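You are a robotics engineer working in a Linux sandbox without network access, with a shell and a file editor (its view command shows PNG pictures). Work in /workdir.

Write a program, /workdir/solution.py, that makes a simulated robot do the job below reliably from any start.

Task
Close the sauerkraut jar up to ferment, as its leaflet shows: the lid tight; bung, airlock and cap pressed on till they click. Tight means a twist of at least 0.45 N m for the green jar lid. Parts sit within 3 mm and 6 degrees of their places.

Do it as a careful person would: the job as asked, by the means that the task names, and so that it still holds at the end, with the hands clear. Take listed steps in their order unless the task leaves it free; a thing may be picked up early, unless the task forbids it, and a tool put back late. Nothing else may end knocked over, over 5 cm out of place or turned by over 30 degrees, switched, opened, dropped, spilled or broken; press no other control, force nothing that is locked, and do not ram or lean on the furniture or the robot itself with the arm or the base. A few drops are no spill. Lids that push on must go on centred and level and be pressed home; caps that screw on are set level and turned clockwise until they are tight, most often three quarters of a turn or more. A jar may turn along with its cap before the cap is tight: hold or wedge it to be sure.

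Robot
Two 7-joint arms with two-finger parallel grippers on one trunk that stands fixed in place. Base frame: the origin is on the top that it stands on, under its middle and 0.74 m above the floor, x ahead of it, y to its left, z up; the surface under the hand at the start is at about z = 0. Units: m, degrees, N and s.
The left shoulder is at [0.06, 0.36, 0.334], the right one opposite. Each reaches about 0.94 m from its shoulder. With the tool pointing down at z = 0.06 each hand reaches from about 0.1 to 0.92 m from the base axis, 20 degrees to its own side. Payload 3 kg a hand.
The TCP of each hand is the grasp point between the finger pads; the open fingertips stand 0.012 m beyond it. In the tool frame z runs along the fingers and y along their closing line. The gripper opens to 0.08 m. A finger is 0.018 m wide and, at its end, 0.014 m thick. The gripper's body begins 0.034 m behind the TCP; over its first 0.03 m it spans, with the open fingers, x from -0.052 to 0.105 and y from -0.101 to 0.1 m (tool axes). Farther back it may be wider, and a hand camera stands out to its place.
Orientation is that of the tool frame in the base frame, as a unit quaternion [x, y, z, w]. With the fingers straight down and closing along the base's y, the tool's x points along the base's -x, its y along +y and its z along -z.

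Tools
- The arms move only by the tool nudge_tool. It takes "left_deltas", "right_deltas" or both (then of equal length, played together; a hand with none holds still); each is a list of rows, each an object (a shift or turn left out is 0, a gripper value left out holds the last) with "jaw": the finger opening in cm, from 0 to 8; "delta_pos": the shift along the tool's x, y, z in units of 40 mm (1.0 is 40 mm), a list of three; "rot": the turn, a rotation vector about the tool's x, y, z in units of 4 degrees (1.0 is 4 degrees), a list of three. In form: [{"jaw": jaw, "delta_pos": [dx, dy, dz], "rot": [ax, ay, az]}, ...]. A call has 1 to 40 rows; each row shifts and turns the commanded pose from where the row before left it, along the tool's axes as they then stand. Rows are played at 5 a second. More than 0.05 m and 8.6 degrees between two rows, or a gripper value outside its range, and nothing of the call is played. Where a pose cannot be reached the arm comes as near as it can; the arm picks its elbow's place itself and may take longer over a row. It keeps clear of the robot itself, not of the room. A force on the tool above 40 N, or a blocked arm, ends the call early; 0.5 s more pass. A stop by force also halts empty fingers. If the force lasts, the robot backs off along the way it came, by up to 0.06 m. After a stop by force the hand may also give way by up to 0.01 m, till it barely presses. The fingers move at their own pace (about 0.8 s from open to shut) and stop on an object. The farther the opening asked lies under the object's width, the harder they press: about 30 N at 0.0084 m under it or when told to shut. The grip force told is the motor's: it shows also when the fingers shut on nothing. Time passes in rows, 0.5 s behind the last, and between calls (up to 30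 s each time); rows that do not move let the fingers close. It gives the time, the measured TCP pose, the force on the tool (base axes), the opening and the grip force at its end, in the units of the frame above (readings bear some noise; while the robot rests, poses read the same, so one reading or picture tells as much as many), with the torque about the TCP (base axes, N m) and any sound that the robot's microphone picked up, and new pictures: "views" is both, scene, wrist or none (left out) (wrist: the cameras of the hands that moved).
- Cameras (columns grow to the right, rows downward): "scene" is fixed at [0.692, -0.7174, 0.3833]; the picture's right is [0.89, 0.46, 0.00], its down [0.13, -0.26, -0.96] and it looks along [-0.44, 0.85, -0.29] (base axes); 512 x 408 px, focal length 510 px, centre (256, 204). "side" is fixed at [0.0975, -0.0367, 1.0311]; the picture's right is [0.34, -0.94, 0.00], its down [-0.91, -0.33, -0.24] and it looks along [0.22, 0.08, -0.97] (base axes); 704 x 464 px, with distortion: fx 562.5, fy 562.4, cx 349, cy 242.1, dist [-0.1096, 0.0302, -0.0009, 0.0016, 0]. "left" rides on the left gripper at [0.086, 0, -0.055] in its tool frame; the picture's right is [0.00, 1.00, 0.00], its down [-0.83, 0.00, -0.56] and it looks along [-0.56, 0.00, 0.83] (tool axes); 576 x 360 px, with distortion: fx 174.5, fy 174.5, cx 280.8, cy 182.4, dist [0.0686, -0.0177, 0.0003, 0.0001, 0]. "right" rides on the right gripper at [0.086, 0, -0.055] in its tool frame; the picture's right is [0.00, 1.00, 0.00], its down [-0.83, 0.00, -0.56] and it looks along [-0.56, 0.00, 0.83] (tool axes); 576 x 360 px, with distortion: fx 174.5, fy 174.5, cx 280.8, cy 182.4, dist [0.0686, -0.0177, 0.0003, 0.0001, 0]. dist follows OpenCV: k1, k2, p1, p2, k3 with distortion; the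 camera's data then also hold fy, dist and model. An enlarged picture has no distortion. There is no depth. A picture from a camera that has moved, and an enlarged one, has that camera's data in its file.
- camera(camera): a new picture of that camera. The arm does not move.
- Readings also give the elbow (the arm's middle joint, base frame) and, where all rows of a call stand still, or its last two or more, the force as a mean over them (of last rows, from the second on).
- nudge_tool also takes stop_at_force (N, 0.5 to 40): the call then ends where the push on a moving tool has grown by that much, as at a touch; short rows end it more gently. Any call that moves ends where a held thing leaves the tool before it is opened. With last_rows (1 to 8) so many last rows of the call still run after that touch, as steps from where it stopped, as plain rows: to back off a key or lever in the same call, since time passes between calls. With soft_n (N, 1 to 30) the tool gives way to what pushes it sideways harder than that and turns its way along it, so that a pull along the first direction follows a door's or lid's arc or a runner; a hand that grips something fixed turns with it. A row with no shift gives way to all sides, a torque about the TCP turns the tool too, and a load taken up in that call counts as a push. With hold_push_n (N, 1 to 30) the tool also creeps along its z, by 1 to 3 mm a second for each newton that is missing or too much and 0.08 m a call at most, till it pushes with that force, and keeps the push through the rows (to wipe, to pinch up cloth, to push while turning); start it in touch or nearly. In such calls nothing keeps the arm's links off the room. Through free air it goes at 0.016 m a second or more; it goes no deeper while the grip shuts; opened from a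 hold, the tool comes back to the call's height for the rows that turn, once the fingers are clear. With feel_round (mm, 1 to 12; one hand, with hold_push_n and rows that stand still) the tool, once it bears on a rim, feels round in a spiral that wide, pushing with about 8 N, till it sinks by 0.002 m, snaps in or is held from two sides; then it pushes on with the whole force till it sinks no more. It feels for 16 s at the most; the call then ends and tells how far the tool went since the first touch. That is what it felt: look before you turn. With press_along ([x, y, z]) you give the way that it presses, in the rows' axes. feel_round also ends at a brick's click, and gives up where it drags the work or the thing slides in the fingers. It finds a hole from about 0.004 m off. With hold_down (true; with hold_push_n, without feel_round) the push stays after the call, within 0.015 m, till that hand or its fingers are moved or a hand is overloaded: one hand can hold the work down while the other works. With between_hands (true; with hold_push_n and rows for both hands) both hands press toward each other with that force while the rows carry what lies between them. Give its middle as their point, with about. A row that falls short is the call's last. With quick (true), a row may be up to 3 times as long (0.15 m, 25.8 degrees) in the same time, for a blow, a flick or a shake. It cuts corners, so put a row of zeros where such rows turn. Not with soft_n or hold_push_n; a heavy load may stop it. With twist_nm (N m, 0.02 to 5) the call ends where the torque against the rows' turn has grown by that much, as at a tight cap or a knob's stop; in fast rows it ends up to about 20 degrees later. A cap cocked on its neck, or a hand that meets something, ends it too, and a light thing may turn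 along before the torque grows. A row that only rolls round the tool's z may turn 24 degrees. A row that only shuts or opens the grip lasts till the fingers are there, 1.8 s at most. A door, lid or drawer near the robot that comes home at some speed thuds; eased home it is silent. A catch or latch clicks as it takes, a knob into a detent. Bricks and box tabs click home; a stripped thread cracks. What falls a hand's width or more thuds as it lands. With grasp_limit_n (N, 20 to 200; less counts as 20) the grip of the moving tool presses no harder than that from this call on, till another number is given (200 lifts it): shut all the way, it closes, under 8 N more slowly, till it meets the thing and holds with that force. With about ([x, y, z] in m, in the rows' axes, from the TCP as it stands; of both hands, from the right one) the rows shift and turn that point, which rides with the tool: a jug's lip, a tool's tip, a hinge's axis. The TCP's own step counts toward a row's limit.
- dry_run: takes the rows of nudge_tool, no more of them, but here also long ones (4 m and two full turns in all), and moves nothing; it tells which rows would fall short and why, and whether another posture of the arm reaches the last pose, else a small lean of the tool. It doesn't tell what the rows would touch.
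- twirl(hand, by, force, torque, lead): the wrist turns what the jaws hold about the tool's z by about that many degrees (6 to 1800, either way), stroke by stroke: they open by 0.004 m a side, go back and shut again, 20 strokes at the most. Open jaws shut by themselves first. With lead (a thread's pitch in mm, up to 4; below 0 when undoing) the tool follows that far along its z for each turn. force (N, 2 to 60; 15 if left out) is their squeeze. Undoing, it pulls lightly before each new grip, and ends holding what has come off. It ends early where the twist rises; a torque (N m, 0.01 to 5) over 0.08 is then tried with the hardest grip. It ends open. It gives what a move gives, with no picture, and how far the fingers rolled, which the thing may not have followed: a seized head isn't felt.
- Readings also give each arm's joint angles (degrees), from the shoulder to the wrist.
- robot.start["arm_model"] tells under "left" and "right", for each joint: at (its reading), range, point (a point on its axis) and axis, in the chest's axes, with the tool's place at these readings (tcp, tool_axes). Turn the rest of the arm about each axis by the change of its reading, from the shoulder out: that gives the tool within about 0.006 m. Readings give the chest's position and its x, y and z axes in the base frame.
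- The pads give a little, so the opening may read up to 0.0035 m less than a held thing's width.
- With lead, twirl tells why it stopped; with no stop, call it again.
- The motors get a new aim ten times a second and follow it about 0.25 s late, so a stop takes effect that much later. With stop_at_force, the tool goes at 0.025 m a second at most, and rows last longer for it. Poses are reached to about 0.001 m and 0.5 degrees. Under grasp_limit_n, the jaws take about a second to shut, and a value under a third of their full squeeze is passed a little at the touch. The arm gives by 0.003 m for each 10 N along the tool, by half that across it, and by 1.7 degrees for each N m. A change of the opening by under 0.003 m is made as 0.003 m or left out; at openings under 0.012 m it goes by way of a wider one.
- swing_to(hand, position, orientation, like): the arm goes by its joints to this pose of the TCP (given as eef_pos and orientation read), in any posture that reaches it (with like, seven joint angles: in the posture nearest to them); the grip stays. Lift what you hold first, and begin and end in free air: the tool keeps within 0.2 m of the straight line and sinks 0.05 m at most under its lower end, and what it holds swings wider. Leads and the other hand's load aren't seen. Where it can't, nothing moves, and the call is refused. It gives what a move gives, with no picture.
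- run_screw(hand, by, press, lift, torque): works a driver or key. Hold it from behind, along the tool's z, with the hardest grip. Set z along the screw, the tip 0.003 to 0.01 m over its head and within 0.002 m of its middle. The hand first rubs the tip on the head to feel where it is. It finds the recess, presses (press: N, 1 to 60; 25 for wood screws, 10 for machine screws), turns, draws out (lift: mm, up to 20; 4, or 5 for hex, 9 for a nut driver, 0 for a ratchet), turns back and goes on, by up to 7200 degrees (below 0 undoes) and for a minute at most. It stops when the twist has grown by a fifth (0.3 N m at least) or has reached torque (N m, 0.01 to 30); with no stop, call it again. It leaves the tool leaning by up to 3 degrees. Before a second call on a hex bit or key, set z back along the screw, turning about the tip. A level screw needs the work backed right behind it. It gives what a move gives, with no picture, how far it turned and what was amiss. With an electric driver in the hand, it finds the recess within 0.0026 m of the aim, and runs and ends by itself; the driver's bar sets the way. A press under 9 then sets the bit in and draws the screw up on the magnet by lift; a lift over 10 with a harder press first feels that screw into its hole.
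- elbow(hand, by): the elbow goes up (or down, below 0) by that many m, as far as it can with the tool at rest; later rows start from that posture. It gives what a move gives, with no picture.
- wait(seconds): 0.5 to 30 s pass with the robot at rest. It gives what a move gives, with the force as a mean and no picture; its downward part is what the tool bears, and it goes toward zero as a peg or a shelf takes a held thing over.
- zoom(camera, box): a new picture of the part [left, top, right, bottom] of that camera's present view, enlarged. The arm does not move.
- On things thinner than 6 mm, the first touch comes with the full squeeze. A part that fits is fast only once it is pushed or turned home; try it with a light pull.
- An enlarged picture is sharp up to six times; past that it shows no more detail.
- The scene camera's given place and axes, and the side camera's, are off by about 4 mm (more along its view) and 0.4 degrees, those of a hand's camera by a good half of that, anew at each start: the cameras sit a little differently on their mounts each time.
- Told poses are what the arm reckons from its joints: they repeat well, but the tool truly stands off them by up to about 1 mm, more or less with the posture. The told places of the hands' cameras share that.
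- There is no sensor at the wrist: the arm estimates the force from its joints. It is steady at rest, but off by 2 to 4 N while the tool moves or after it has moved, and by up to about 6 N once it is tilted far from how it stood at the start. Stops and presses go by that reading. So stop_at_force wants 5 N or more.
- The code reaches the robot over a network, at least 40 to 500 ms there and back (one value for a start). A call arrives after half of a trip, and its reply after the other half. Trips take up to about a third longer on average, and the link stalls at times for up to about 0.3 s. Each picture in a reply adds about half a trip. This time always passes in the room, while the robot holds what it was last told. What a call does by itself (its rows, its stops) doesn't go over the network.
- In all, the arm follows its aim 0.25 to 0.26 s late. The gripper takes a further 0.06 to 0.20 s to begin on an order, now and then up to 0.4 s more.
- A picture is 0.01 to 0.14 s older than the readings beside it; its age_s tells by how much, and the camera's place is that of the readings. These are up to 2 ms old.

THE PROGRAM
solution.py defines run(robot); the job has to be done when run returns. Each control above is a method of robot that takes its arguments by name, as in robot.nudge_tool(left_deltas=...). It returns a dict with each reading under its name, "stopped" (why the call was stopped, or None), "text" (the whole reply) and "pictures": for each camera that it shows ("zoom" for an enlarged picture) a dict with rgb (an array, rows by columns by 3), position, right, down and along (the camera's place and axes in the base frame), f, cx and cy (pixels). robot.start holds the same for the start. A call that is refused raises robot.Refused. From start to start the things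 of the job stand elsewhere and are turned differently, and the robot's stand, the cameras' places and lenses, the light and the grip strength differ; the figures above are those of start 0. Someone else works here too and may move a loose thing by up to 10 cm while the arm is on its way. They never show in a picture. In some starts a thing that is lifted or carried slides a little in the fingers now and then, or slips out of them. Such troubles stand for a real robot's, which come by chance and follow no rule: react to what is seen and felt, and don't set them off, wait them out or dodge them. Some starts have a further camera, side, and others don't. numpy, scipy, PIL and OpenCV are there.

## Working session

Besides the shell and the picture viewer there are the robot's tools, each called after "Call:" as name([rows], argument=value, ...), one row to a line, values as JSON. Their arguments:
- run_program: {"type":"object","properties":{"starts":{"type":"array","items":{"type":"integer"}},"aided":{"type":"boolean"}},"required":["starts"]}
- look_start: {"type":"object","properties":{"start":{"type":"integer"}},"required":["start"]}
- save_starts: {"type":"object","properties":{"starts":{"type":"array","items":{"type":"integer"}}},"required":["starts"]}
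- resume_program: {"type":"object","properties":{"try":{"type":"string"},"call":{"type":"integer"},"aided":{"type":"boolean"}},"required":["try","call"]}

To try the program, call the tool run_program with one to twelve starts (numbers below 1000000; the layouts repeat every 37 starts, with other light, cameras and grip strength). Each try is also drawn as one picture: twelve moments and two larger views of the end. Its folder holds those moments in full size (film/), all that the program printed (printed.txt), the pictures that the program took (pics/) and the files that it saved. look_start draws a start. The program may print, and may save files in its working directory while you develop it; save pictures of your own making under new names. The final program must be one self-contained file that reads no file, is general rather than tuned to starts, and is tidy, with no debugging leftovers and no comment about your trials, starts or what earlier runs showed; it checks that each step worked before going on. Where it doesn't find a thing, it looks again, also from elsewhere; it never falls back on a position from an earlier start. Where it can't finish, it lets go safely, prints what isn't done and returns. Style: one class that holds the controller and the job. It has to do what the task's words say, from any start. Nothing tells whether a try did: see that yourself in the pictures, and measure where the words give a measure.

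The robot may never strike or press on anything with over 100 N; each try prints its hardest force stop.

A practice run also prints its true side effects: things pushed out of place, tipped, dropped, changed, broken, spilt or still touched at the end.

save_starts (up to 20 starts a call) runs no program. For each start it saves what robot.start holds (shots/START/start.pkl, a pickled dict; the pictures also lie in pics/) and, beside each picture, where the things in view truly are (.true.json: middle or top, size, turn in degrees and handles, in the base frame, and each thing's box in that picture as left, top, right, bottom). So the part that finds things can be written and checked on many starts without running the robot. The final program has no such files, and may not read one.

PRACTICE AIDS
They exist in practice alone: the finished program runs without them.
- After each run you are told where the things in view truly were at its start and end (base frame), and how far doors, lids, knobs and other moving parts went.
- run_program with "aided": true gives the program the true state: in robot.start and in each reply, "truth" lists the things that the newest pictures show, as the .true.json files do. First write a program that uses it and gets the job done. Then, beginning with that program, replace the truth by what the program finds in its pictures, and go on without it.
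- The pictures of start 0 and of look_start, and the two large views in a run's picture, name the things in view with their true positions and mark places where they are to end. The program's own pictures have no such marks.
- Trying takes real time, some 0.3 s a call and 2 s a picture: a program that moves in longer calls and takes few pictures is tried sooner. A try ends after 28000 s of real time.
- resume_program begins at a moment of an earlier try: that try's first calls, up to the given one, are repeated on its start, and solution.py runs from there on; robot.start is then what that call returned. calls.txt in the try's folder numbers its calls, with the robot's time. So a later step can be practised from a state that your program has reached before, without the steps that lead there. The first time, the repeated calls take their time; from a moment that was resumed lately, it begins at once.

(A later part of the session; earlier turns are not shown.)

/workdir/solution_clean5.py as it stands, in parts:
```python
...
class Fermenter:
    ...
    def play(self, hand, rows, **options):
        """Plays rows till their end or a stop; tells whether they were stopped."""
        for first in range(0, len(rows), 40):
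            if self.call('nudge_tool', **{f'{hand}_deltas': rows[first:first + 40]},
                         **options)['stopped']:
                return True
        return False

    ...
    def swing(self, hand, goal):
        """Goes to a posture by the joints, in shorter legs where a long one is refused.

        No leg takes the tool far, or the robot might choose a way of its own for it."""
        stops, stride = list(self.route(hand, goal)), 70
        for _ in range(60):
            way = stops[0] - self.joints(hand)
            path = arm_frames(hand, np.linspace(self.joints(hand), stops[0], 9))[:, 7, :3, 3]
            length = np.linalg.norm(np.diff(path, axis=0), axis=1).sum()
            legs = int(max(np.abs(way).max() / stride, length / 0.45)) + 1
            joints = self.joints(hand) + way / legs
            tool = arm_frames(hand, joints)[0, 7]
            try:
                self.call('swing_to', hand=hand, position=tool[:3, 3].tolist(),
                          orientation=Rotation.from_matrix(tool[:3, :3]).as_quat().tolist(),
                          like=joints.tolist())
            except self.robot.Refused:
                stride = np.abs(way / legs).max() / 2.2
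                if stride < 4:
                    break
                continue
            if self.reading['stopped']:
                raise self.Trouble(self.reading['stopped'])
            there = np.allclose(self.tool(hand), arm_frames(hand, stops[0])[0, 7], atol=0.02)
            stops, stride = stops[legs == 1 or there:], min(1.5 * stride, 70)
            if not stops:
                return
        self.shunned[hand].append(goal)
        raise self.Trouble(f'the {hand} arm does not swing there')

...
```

View /workdir/runs/135_start204/film.png

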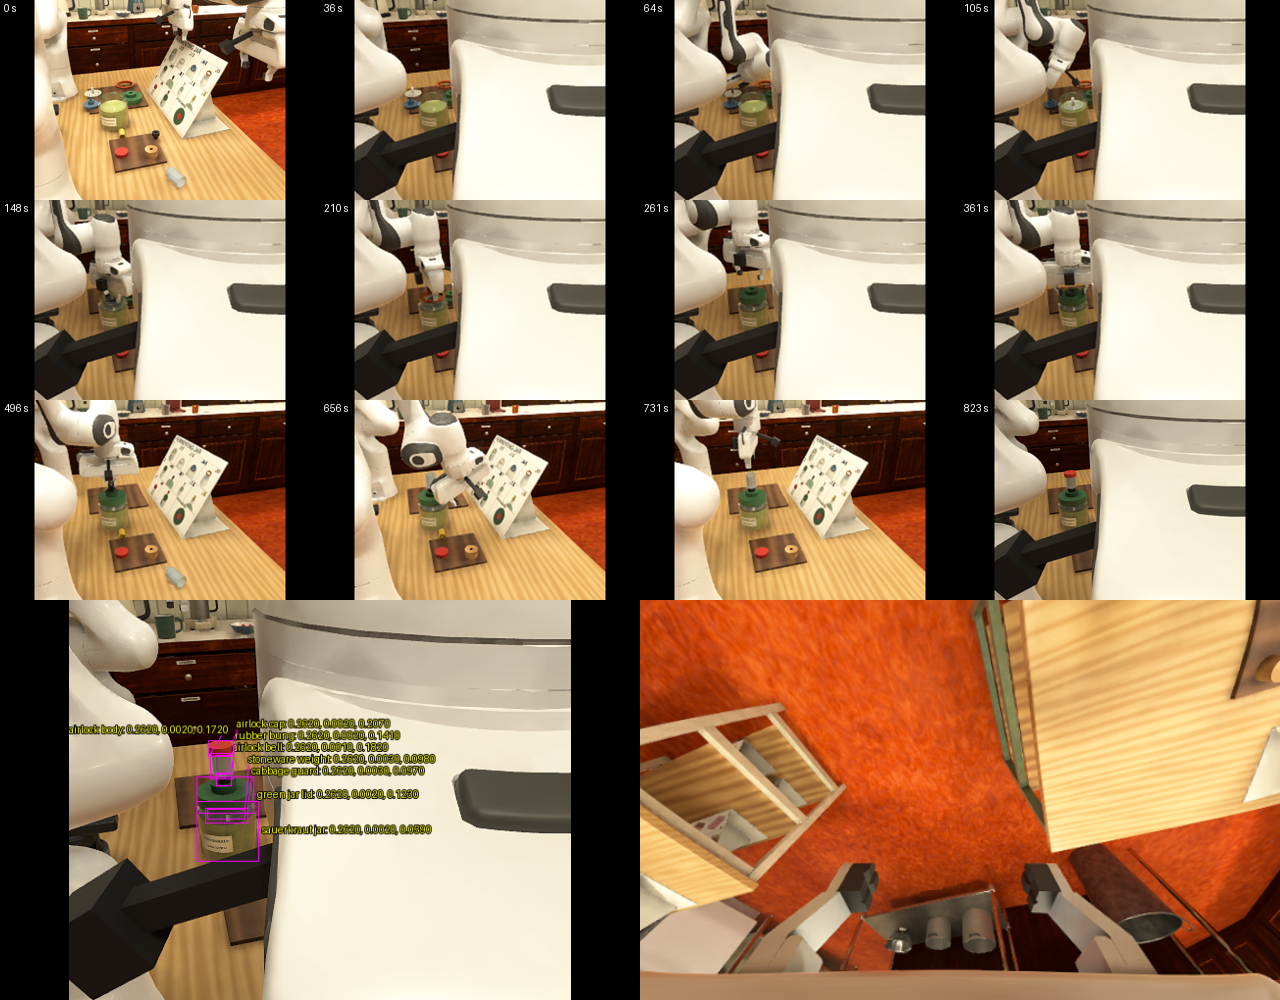

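Call:
run_program(starts=[208,209,210,211,212,213,214,215,216,217,218,219])

```text
start 208: the program ran to its end; ended at 635 s after 472 calls; force stops 0; side effects: none; picture: runs/136_start208/film.png
truly, at the start (base frame, m): sauerkraut jar middle [0.238, 0.002, 0.059], turned -141.0 degrees; cabbage guard middle [0.213, 0.358, 0.027], turned 171.0 degrees; stoneware weight middle [0.18, 0.164, 0.021], turned -1.0 degrees; jar seal middle [0.379, 0.386, 0.012], turned -164.0 degrees; airlock bell middle [0.338, -0.287, 0.01], turned 177.0 degrees; green jar lid middle [0.391, 0.245, 0.028], turned -119.0 degrees; rubber bung middle [0.212, -0.148, 0.013], turned -179.0 degrees; airlock body middle [0.332, -0.17, 0.027], turned -124.0 degrees; airlock cap middle [0.392, -0.22, 0.013], turned 77.0 degrees; fermenting jar leaflet middle [0.583, -0.011, 0.133], turned -90.0 degrees; airlock board middle [0.305, -0.19, 0.017], turned -90.0 degrees
truly, at the end (base frame, m): sauerkraut jar middle [0.237, 0.002, 0.059], turned -143.0 degrees; cabbage guard middle [0.237, 0.002, 0.097], turned 130.0 degrees; stoneware weight middle [0.237, 0.002, 0.098], turned -123.0 degrees; jar seal middle [0.238, 0.001, 0.117], turned 135.0 degrees; airlock bell middle [0.239, 0.001, 0.182], turned 40.0 degrees; green jar lid middle [0.237, 0.002, 0.123], turned 26.0 degrees; rubber bung middle [0.237, 0.002, 0.141], turned -30.0 degrees; airlock body middle [0.237, 0.002, 0.172], turned -73.0 degrees; airlock cap middle [0.237, 0.002, 0.207], turned 142.0 degrees

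start 209: the program ran to its end; ended at 700 s after 478 calls; force stops 0; side effects: none; picture: runs/136_start209/film.png
truly, at the start (base frame, m): sauerkraut jar middle [0.33, 0.116, 0.059], turned -6.0 degrees; cabbage guard middle [0.258, 0.435, 0.027], turned 9.0 degrees; stoneware weight middle [0.229, 0.28, 0.021], turned -77.0 degrees; jar seal middle [0.443, 0.454, 0.015], turned 6.0 degrees; airlock bell middle [0.426, -0.078, 0.027], turned -107.0 degrees; green jar lid middle [0.382, 0.283, 0.028], turned -109.0 degrees; rubber bung middle [0.384, -0.184, 0.013], turned -158.0 degrees; airlock body middle [0.367, 0.003, 0.025], turned 85.0 degrees; airlock cap middle [0.297, -0.165, 0.016], turned 99.0 degrees; jar parts board middle [0.362, 0.35, 0.005], turned -85.0 degrees; fermenting jar leaflet middle [0.638, 0.007, 0.133], turned -90.0 degrees; airlock board middle [0.355, -0.09, 0.017], turned -90.0 degrees
truly, at the end (base frame, m): sauerkraut jar middle [0.331, 0.117, 0.059], turned -9.0 degrees; cabbage guard middle [0.328, 0.118, 0.097], turned 5.0 degrees; stoneware weight middle [0.329, 0.118, 0.098], turned -34.0 degrees; jar seal middle [0.331, 0.117, 0.117], turned -63.0 degrees; airlock bell middle [0.33, 0.118, 0.182], turned -62.0 degrees; green jar lid middle [0.331, 0.117, 0.123], turned 12.0 degrees; rubber bung middle [0.331, 0.117, 0.141], turned -112.0 degrees; airlock body middle [0.33, 0.117, 0.172], turned -37.0 degrees; airlock cap middle [0.33, 0.117, 0.207], turned -76.0 degrees

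start 210: the program ran to its end; ended at 661 s after 457 calls; force stops 0; side effects: none; picture: runs/136_start210/film.png
truly, at the start (base frame, m): sauerkraut jar middle [0.371, 0.105, 0.059], turned -80.0 degrees; cabbage guard middle [0.272, 0.432, 0.027], turned -94.0 degrees; stoneware weight middle [0.251, 0.308, 0.024], turned 135.0 degrees; jar seal middle [0.428, 0.412, 0.015], turned -114.0 degrees; airlock bell middle [0.344, 0.004, 0.027], turned 74.0 degrees; green jar lid middle [0.397, 0.262, 0.028], turned -163.0 degrees; rubber bung middle [0.445, -0.05, 0.013], turned -25.0 degrees; airlock body middle [0.466, -0.164, 0.018], turned -14.0 degrees; airlock cap middle [0.314, -0.093, 0.016], turned -61.0 degrees; fermenting jar leaflet middle [0.624, 0.086, 0.133], turned -91.0 degrees; jar parts board middle [0.355, 0.327, 0.005], turned -97.0 degrees
truly, at the end (base frame, m): sauerkraut jar middle [0.371, 0.105, 0.059], turned -82.0 degrees; cabbage guard middle [0.371, 0.104, 0.097], turned -117.0 degrees; stoneware weight middle [0.372, 0.105, 0.098], turned 90.0 degrees; jar seal middle [0.372, 0.106, 0.117], turned -159.0 degrees; airlock bell middle [0.372, 0.105, 0.182], turned 93.0 degrees; green jar lid middle [0.371, 0.105, 0.123], turned -10.0 degrees; rubber bung middle [0.371, 0.105, 0.141], turned -11.0 degrees; airlock body middle [0.371, 0.105, 0.172], turned 138.0 degrees; airlock cap middle [0.371, 0.105, 0.207], turned -8.0 degrees

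start 211: the program ran to its end; ended at 641 s after 459 calls; force stops 0; side effects: none; picture: runs/136_start211/film.png
truly, at the start (base frame, m): sauerkraut jar middle [0.406, -0.017, 0.059], turned -177.0 degrees; cabbage guard middle [0.261, 0.362, 0.027], turned -168.0 degrees; stoneware weight middle [0.284, 0.217, 0.024], turned -18.0 degrees; jar seal middle [0.442, 0.337, 0.015], turned -24.0 degrees; airlock bell middle [0.416, -0.138, 0.027], turned 177.0 degrees; green jar lid middle [0.434, 0.194, 0.028], turned -93.0 degrees; rubber bung middle [0.346, -0.169, 0.022], turned 153.0 degrees; airlock body middle [0.434, -0.267, 0.027], turned 80.0 degrees; airlock cap middle [0.339, -0.26, 0.016], turned -110.0 degrees; airlock board middle [0.371, -0.189, 0.017], turned -97.0 degrees; fermenting jar leaflet middle [0.639, -0.036, 0.133], turned -90.0 degrees; jar parts board middle [0.377, 0.258, 0.005], turned -93.0 degrees
truly, at the end (base frame, m): sauerkraut jar middle [0.406, -0.017, 0.059], turned -179.0 degrees; cabbage guard middle [0.407, -0.018, 0.097], turned -168.0 degrees; stoneware weight middle [0.407, -0.017, 0.098], turned 164.0 degrees; jar seal middle [0.407, -0.017, 0.117], turned -67.0 degrees; airlock bell middle [0.405, -0.016, 0.182], turned -169.0 degrees; green jar lid middle [0.406, -0.017, 0.123], turned 50.0 degrees; rubber bung middle [0.406, -0.017, 0.141], turned 170.0 degrees; airlock body middle [0.406, -0.017, 0.172], turned 125.0 degrees; airlock cap middle [0.406, -0.017, 0.207], turned 6.0 degrees

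start 212: the program ran to its end; ended at 646 s after 488 calls; force stops 0; side effects: none; picture: runs/136_start212/film.png
truly, at the start (base frame, m): sauerkraut jar middle [0.302, 0.001, 0.059], turned 166.0 degrees; cabbage guard middle [0.411, 0.411, 0.018], turned 116.0 degrees; stoneware weight middle [0.295, 0.221, 0.024], turned -23.0 degrees; jar seal middle [0.43, 0.29, 0.015], turned -90.0 degrees; airlock bell middle [0.262, -0.267, 0.018], turned -177.0 degrees; green jar lid middle [0.43, 0.165, 0.028], turned -90.0 degrees; rubber bung middle [0.375, -0.151, 0.022], turned 45.0 degrees; airlock body middle [0.456, -0.127, 0.021], turned -23.0 degrees; airlock cap middle [0.282, -0.193, 0.016], turned 21.0 degrees; fermenting jar leaflet middle [0.628, -0.005, 0.133], turned -92.0 degrees; airlock board middle [0.355, -0.19, 0.017], turned -90.0 degrees; jar parts board middle [0.37, 0.225, 0.005], turned -90.0 degrees
truly, at the end (base frame, m): sauerkraut jar middle [0.302, 0.001, 0.059], turned 166.0 degrees; cabbage guard middle [0.302, 0.0, 0.097], turned 33.0 degrees; stoneware weight middle [0.301, 0.0, 0.098], turned 131.0 degrees; jar seal middle [0.302, 0.001, 0.117], turned -172.0 degrees; airlock bell middle [0.303, 0.001, 0.182], turned 122.0 degrees; green jar lid middle [0.302, 0.001, 0.123], turned 84.0 degrees; rubber bung middle [0.302, 0.001, 0.141], turned 48.0 degrees; airlock body middle [0.302, 0.001, 0.172], turned -39.0 degrees; airlock cap middle [0.302, 0.001, 0.207], turned -174.0 degrees
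truly, parts that move: pink tart box left lid wing turns from 90 (shut) to 0 (open) degrees: 0 at the start, 0 to 0 on the way, 0 at the end; pink tart box left back ear turns from 90 (shut) to 0 (open) degrees: 0 at the start, 0 to 0 on the way, 0 at the end; pink tart box left side turns from 90 (shut) to 0 (open) degrees: 0 at the start, 0 to 0 on the way, 0 at the end; pink tart box left front ear turns from 90 (shut) to 0 (open) degrees: -0 at the start, -0 to -0 on the way, -0 at the end

start 213: the program ran to its end; ended at 722 s after 521 calls; force stops 0; side effects: none; picture: runs/136_start213/film.png
truly, at the start (base frame, m): sauerkraut jar middle [0.274, -0.04, 0.059], turned -107.0 degrees; cabbage guard middle [0.227, 0.305, 0.027], turned 159.0 degrees; stoneware weight middle [0.148, 0.152, 0.024], turned -10.0 degrees; jar seal middle [0.366, 0.311, 0.014], turned -8.0 degrees; airlock bell middle [0.346, -0.238, 0.018], turned 86.0 degrees; green jar lid middle [0.274, 0.158, 0.028], turned 20.0 degrees; rubber bung middle [0.347, -0.329, 0.013], turned 99.0 degrees; airlock body middle [0.316, -0.118, 0.018], turned 79.0 degrees; airlock cap middle [0.162, -0.16, 0.014], turned 157.0 degrees; fermenting jar leaflet middle [0.527, -0.042, 0.133], turned -90.0 degrees; airlock board middle [0.233, -0.235, 0.017], turned -99.0 degrees
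truly, at the end (base frame, m): sauerkraut jar middle [0.274, -0.041, 0.059], turned -109.0 degrees; cabbage guard middle [0.274, -0.041, 0.097], turned 169.0 degrees; stoneware weight middle [0.274, -0.042, 0.098], turned -26.0 degrees; jar seal middle [0.275, -0.04, 0.117], turned -77.0 degrees; airlock bell middle [0.274, -0.041, 0.182], turned -92.0 degrees; green jar lid middle [0.274, -0.041, 0.123], turned 168.0 degrees; rubber bung middle [0.274, -0.041, 0.141], turned 42.0 degrees; airlock body middle [0.274, -0.041, 0.172], turned 136.0 degrees; airlock cap middle [0.274, -0.041, 0.207], turned 155.0 degrees

start 214: the program ran to its end; ended at 763 s after 520 calls; force stops 0; side effects: none; picture: runs/136_start214/film.png
truly, at the start (base frame, m): sauerkraut jar middle [0.349, 0.097, 0.059], turned -14.0 degrees; cabbage guard middle [0.292, 0.472, 0.023], turned 81.0 degrees; stoneware weight middle [0.252, 0.349, 0.024], turned -16.0 degrees; jar seal middle [0.487, 0.458, 0.011], turned -8.0 degrees; airlock bell middle [0.271, 0.015, 0.01], turned 21.0 degrees; green jar lid middle [0.425, 0.314, 0.028], turned 160.0 degrees; rubber bung middle [0.298, -0.079, 0.022], turned 150.0 degrees; airlock body middle [0.416, -0.168, 0.026], turned -51.0 degrees; airlock cap middle [0.275, -0.158, 0.013], turned 52.0 degrees; fermenting jar leaflet middle [0.63, 0.172, 0.133], turned -93.0 degrees; jar parts board middle [0.37, 0.325, 0.005], turned -90.0 degrees; airlock board middle [0.355, -0.09, 0.017], turned -90.0 degrees
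truly, at the end (base frame, m): sauerkraut jar middle [0.351, 0.096, 0.059], turned -16.0 degrees; cabbage guard middle [0.351, 0.096, 0.097], turned 128.0 degrees; stoneware weight middle [0.352, 0.096, 0.098], turned -28.0 degrees; jar seal middle [0.351, 0.097, 0.117], turned -106.0 degrees; airlock bell middle [0.351, 0.098, 0.182], turned 71.0 degrees; green jar lid middle [0.351, 0.096, 0.123], turned -77.0 degrees; rubber bung middle [0.351, 0.097, 0.141], turned -180.0 degrees; airlock body middle [0.351, 0.097, 0.172], turned -53.0 degrees; airlock cap middle [0.351, 0.097, 0.207], turned -25.0 degrees

start 215: the program ran to its end; ended at 671 s after 511 calls; force stops 0; side effects: none; picture: runs/136_start215/film.png
truly, at the start (base frame, m): sauerkraut jar middle [0.333, 0.046, 0.059], turned -77.0 degrees; cabbage guard middle [0.24, 0.314, 0.025], turned -92.0 degrees; stoneware weight middle [0.312, 0.212, 0.024], turned -88.0 degrees; jar seal middle [0.499, 0.4, 0.011], turned -63.0 degrees; airlock bell middle [0.383, -0.03, 0.01], turned 4.0 degrees; green jar lid middle [0.437, 0.217, 0.028], turned -88.0 degrees; rubber bung middle [0.319, -0.14, 0.022], turned 52.0 degrees; airlock body middle [0.385, -0.343, 0.018], turned 86.0 degrees; airlock cap middle [0.283, -0.225, 0.012], turned -40.0 degrees; fermenting jar leaflet middle [0.633, 0.053, 0.133], turned -88.0 degrees; jar parts board middle [0.375, 0.276, 0.005], turned -88.0 degrees
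truly, at the end (base frame, m): sauerkraut jar middle [0.333, 0.045, 0.059], turned -80.0 degrees; cabbage guard middle [0.333, 0.046, 0.097], turned -70.0 degrees; stoneware weight middle [0.333, 0.046, 0.098], turned 116.0 degrees; jar seal middle [0.333, 0.045, 0.117], turned -169.0 degrees; airlock bell middle [0.333, 0.046, 0.182], turned 97.0 degrees; green jar lid middle [0.333, 0.045, 0.123], turned 46.0 degrees; rubber bung middle [0.333, 0.045, 0.141], turned 82.0 degrees; airlock body middle [0.333, 0.046, 0.172], turned -28.0 degrees; airlock cap middle [0.333, 0.046, 0.207], turned -112.0 degrees

start 216: the program ran to its end; ended at 1042 s after 574 calls; force stops 0; side effects: none; picture: runs/136_start216/film.png
truly, at the start (base frame, m): sauerkraut jar middle [0.286, 0.112, 0.059], turned -82.0 degrees; cabbage guard middle [0.238, 0.432, 0.027], turned -64.0 degrees; stoneware weight middle [0.27, 0.324, 0.024], turned -81.0 degrees; jar seal middle [0.362, 0.462, 0.015], turned -97.0 degrees; airlock bell middle [0.402, -0.211, 0.01], turned -147.0 degrees; green jar lid middle [0.397, 0.302, 0.028], turned 7.0 degrees; rubber bung middle [0.32, -0.1, 0.022], turned -121.0 degrees; airlock body middle [0.309, 0.041, 0.018], turned -114.0 degrees; airlock cap middle [0.361, -0.024, 0.013], turned 134.0 degrees; fermenting jar leaflet middle [0.578, 0.079, 0.133], turned -89.0 degrees; jar parts board middle [0.306, 0.344, 0.005], turned -84.0 degrees
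truly, at the end (base frame, m): sauerkraut jar middle [0.247, 0.092, 0.059], turned -74.0 degrees; cabbage guard middle [0.255, 0.097, 0.097], turned -145.0 degrees; stoneware weight middle [0.255, 0.097, 0.098], turned -117.0 degrees; jar seal middle [0.355, -0.261, 0.046], turned -100.0 degrees; airlock bell middle [0.402, -0.211, 0.01], turned -147.0 degrees; green jar lid middle [0.397, 0.302, 0.028], turned 7.0 degrees; rubber bung middle [0.32, -0.1, 0.022], turned -121.0 degrees; airlock body middle [0.294, -0.002, 0.018], turned 74.0 degrees; airlock cap middle [0.361, -0.024, 0.013], turned 134.0 degrees
Not done: seal, lid, bung, body, bell, cap; the seal is nowhere to be seen.

start 217: the program ran to its end; ended at 589 s after 485 calls; force stops 0; side effects: none; picture: runs/136_start217/film.png
truly, at the start (base frame, m): sauerkraut jar middle [0.322, 0.072, 0.059], turned -179.0 degrees; cabbage guard middle [0.255, 0.323, 0.027], turned -121.0 degrees; stoneware weight middle [0.27, 0.221, 0.024], turned -90.0 degrees; jar seal middle [0.409, 0.388, 0.015], turned 151.0 degrees; airlock bell middle [0.317, -0.078, 0.027], turned 8.0 degrees; green jar lid middle [0.395, 0.222, 0.028], turned -90.0 degrees; rubber bung middle [0.429, -0.144, 0.013], turned 23.0 degrees; airlock body middle [0.287, -0.203, 0.027], turned 15.0 degrees; airlock cap middle [0.224, -0.207, 0.016], turned -77.0 degrees; fermenting jar leaflet middle [0.583, 0.005, 0.133], turned -89.0 degrees
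truly, at the end (base frame, m): sauerkraut jar middle [0.322, 0.072, 0.059], turned 179.0 degrees; cabbage guard middle [0.321, 0.073, 0.097], turned -156.0 degrees; stoneware weight middle [0.321, 0.074, 0.098], turned 102.0 degrees; jar seal middle [0.322, 0.072, 0.117], turned 77.0 degrees; airlock bell middle [0.322, 0.073, 0.182], turned 36.0 degrees; green jar lid middle [0.322, 0.072, 0.123], turned 43.0 degrees; rubber bung middle [0.322, 0.072, 0.141], turned 48.0 degrees; airlock body middle [0.321, 0.072, 0.172], turned -105.0 degrees; airlock cap middle [0.321, 0.072, 0.207], turned -14.0 degrees

start 218: the program ran to its end; ended at 595 s after 469 calls; force stops 0; side effects: none; picture: runs/136_start218/film.png
truly, at the start (base frame, m): sauerkraut jar middle [0.261, 0.049, 0.059], turned 64.0 degrees; cabbage guard middle [0.231, 0.396, 0.027], turned -13.0 degrees; stoneware weight middle [0.216, 0.295, 0.024], turned -93.0 degrees; jar seal middle [0.412, 0.413, 0.015], turned 156.0 degrees; airlock bell middle [0.215, -0.138, 0.018], turned -110.0 degrees; green jar lid middle [0.394, 0.253, 0.028], turned -90.0 degrees; rubber bung middle [0.316, -0.143, 0.022], turned 173.0 degrees; airlock body middle [0.397, -0.215, 0.026], turned -31.0 degrees; airlock cap middle [0.376, -0.066, 0.012], turned -69.0 degrees; fermenting jar leaflet middle [0.584, 0.102, 0.133], turned -90.0 degrees; jar parts board middle [0.334, 0.313, 0.005], turned -90.0 degrees; airlock board middle [0.314, -0.163, 0.017], turned -84.0 degrees
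truly, at the end (base frame, m): sauerkraut jar middle [0.262, 0.049, 0.059], turned 64.0 degrees; cabbage guard middle [0.261, 0.05, 0.097], turned -48.0 degrees; stoneware weight middle [0.261, 0.05, 0.098], turned -116.0 degrees; jar seal middle [0.262, 0.048, 0.117], turned 80.0 degrees; airlock bell middle [0.262, 0.048, 0.182], turned 28.0 degrees; green jar lid middle [0.262, 0.049, 0.123], turned 57.0 degrees; rubber bung middle [0.262, 0.049, 0.141], turned -141.0 degrees; airlock body middle [0.262, 0.049, 0.172], turned -11.0 degrees; airlock cap middle [0.262, 0.049, 0.207], turned -49.0 degrees

start 219: the program ran to its end; ended at 643 s after 510 calls; force stops 0; side effects: none; picture: runs/136_start219/film.png
truly, at the start (base frame, m): sauerkraut jar middle [0.34, 0.157, 0.059], turned 24.0 degrees; cabbage guard middle [0.191, 0.465, 0.025], turned 104.0 degrees; stoneware weight middle [0.223, 0.332, 0.024], turned -126.0 degrees; jar seal middle [0.404, 0.527, 0.011], turned -178.0 degrees; airlock bell middle [0.288, -0.05, 0.027], turned -16.0 degrees; green jar lid middle [0.363, 0.343, 0.028], turned -10.0 degrees; rubber bung middle [0.334, 0.026, 0.022], turned 49.0 degrees; airlock body middle [0.358, -0.052, 0.026], turned 18.0 degrees; airlock cap middle [0.317, -0.13, 0.013], turned -6.0 degrees; fermenting jar leaflet middle [0.576, 0.107, 0.133], turned -90.0 degrees; jar parts board middle [0.318, 0.377, 0.005], turned -94.0 degrees
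truly, at the end (base frame, m): sauerkraut jar middle [0.341, 0.157, 0.059], turned 22.0 degrees; cabbage guard middle [0.341, 0.157, 0.097], turned 29.0 degrees; stoneware weight middle [0.341, 0.157, 0.098], turned -152.0 degrees; jar seal middle [0.341, 0.157, 0.117], turned 129.0 degrees; airlock bell middle [0.342, 0.157, 0.182], turned 29.0 degrees; green jar lid middle [0.341, 0.157, 0.123], turned 145.0 degrees; rubber bung middle [0.341, 0.157, 0.141], turned 40.0 degrees; airlock body middle [0.341, 0.157, 0.172], turned 118.0 degrees; airlock cap middle [0.341, 0.157, 0.207], turned 4.0 degrees
```

```bash
cd /workdir; cmp solution.py solution_clean5.py && echo same; cat runs/136_start216/printed.txt; sed -n 95,260p runs/136_start216/calls.txt | tr '\n' ';' | sed 's/nudge_tool/n/g; s/swing_to/SW/g'; ls runs/136_start216/pics | head -80; ls runs/136_start216/film
```

```text
same
Not done: seal, lid, bung, body, bell, cap; the seal is nowhere to be seen.
95 170.8 s n;96 172.2 s n;97 173.9 s n;98 175.6 s n;99 177.1 s n;100 178.7 s wait;101 179.2 s zoom;102 180.0 s zoom;103 182.5 s SW;104 184.9 s SW;105 186.4 s wait;106 186.9 s zoom;107 190.0 s SW;108 191.7 s wait;109 192.2 s zoom;110 194.4 s n;111 197.2 s n;112 200.1 s n;113 201.7 s n;114 203.8 s n;115 206.1 s SW;116 207.6 s wait;117 208.1 s zoom;118 210.6 s SW;119 212.2 s wait;120 212.7 s zoom;121 215.2 s SW;122 216.8 s wait;123 217.4 s zoom;124 220.4 s SW;125 222.7 s SW;126 224.6 s n;127 226.1 s n;128 228.0 s n;129 229.8 s n;130 232.8 s SW;131 235.0 s SW;132 237.1 s SW;133 240.0 s SW;134 242.7 s SW;135 245.3 s SW;136 247.0 s wait;137 247.5 s zoom;138 250.5 s SW;139 253.0 s SW;140 255.5 s SW;141 257.1 s wait;142 257.7 s zoom;143 258.7 s zoom;144 260.9 s SW;145 262.4 s wait;146 262.9 s zoom;147 263.9 s zoom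;148 267.2 s SW;149 268.7 s wait;150 269.2 s zoom;151 272.9 s SW;152 274.4 s wait;153 274.9 s zoom;154 275.9 s zoom;155 278.7 s SW;156 280.8 s SW;157 282.4 s wait;158 282.9 s zoom;159 283.8 s zoom;160 286.6 s SW;161 288.9 s SW;162 291.9 s SW;163 294.4 s SW;164 297.3 s SW;165 298.9 s wait;166 299.4 s zoom;167 301.8 s SW;168 303.3 s wait;169 303.8 s zoom;170 307.6 s SW;171 309.0 s wait;172 309.5 s zoom;173 312.1 s SW;174 313.7 s wait;175 314.2 s zoom;176 317.6 s SW;177 319.1 s wait;178 319.6 s zoom;179 322.3 s SW;180 323.9 s wait;181 324.5 s zoom;182 328.2 s SW;183 331.1 s SW;184 333.9 s SW;185 335.5 s wait;186 336.0 s zoom;187 339.1 s SW;188 341.6 s SW;189 344.1 s SW;190 345.6 s wait;191 346.2 s zoom;192 348.2 s SW;193 349.8 s wait;194 350.3 s zoom;195 351.2 s zoom;196 354.6 s SW;197 356.1 s wait;198 356.6 s zoom;199 360.4 s SW;200 361.9 s wait;201 362.5 s zoom;202 365.2 s SW;203 367.3 s SW;204 368.9 s wait;205 369.4 s zoom;206 370.3 s zoom;207 373.1 s SW;208 375.3 s SW;209 377.6 s SW;210 380.6 s SW;211 383.1 s SW;212 384.8 s wait;213 385.2 s zoom;214 388.4 s SW;215 389.9 s wait;216 390.4 s zoom;217 393.3 s SW;218 394.8 s wait;219 395.3 s zoom;220 398.5 s SW;221 400.1 s wait;222 400.6 s zoom;223 403.3 s SW;224 404.8 s wait;225 405.3 s zoom;226 408.9 s SW;227 410.4 s wait;228 410.9 s zoom;229 414.3 s SW;230 417.3 s SW;231 420.0 s SW;232 421.5 s wait;233 422.0 s zoom;234 425.0 s SW;235 427.4 s SW;236 429.9 s SW;237 431.4 s wait;238 432.1 s zoom;239 433.0 s zoom;240 435.1 s SW;241 436.6 s wait;242 437.1 s zoom;243 438.1 s zoom;244 441.3 s SW;245 442.9 s wait;246 443.3 s zoom;247 447.0 s SW;248 448.7 s wait;249 449.2 s zoom;250 452.6 s SW;251 454.8 s SW;252 456.4 s wait;253 456.9 s zoom;254 457.8 s zoom;255 461.3 s SW;256 463.6 s SW;257 466.6 s SW;258 468.9 s SW;259 471.1 s SW;260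 472.6 s wait;000_left.json
000_left.png
000_right.json
000_right.png
000_scene.json
000_scene.png
000_side.json
000_side.png
006_zoom.json
006_zoom.png
007_zoom.json
007_zoom.png
009_zoom.json
009_zoom.png
010_zoom.json
010_zoom.png
011_zoom.json
011_zoom.png
012_zoom.json
012_zoom.png
013_zoom.json
013_zoom.png
015_zoom.json
015_zoom.png
016_zoom.json
016_zoom.png
017_zoom.json
017_zoom.png
018_zoom.json
018_zoom.png
020_zoom.json
020_zoom.png
021_zoom.json
021_zoom.png
022_zoom.json
022_zoom.png
023_zoom.json
023_zoom.png
025_zoom.json
025_zoom.png
033_zoom.json
033_zoom.png
034_zoom.json
034_zoom.png
035_zoom.json
035_zoom.png
036_zoom.json
036_zoom.png
037_zoom.json
037_zoom.png
038_zoom.json
038_zoom.png
040_zoom.json
040_zoom.png
046_zoom.json
046_zoom.png
050_zoom.json
050_zoom.png
062_zoom.json
062_zoom.png
063_zoom.json
063_zoom.png
075_zoom.json
075_zoom.png
076_zoom.json
076_zoom.png
080_zoom.json
080_zoom.png
084_zoom.json
084_zoom.png
089_zoom.json
089_zoom.png
100_zoom.json
100_zoom.png
111_zoom.json
111_zoom.png
112_zoom.json
112_zoom.png
126_zoom.json
126_zoom.png
00_0s.png
01_32s.png
02_75s.png
03_127s.png
04_180s.png
05_248s.png
06_342s.png
07_471s.png
08_616s.png
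09_761s.png
10_893s.png
11_1042s.png
```

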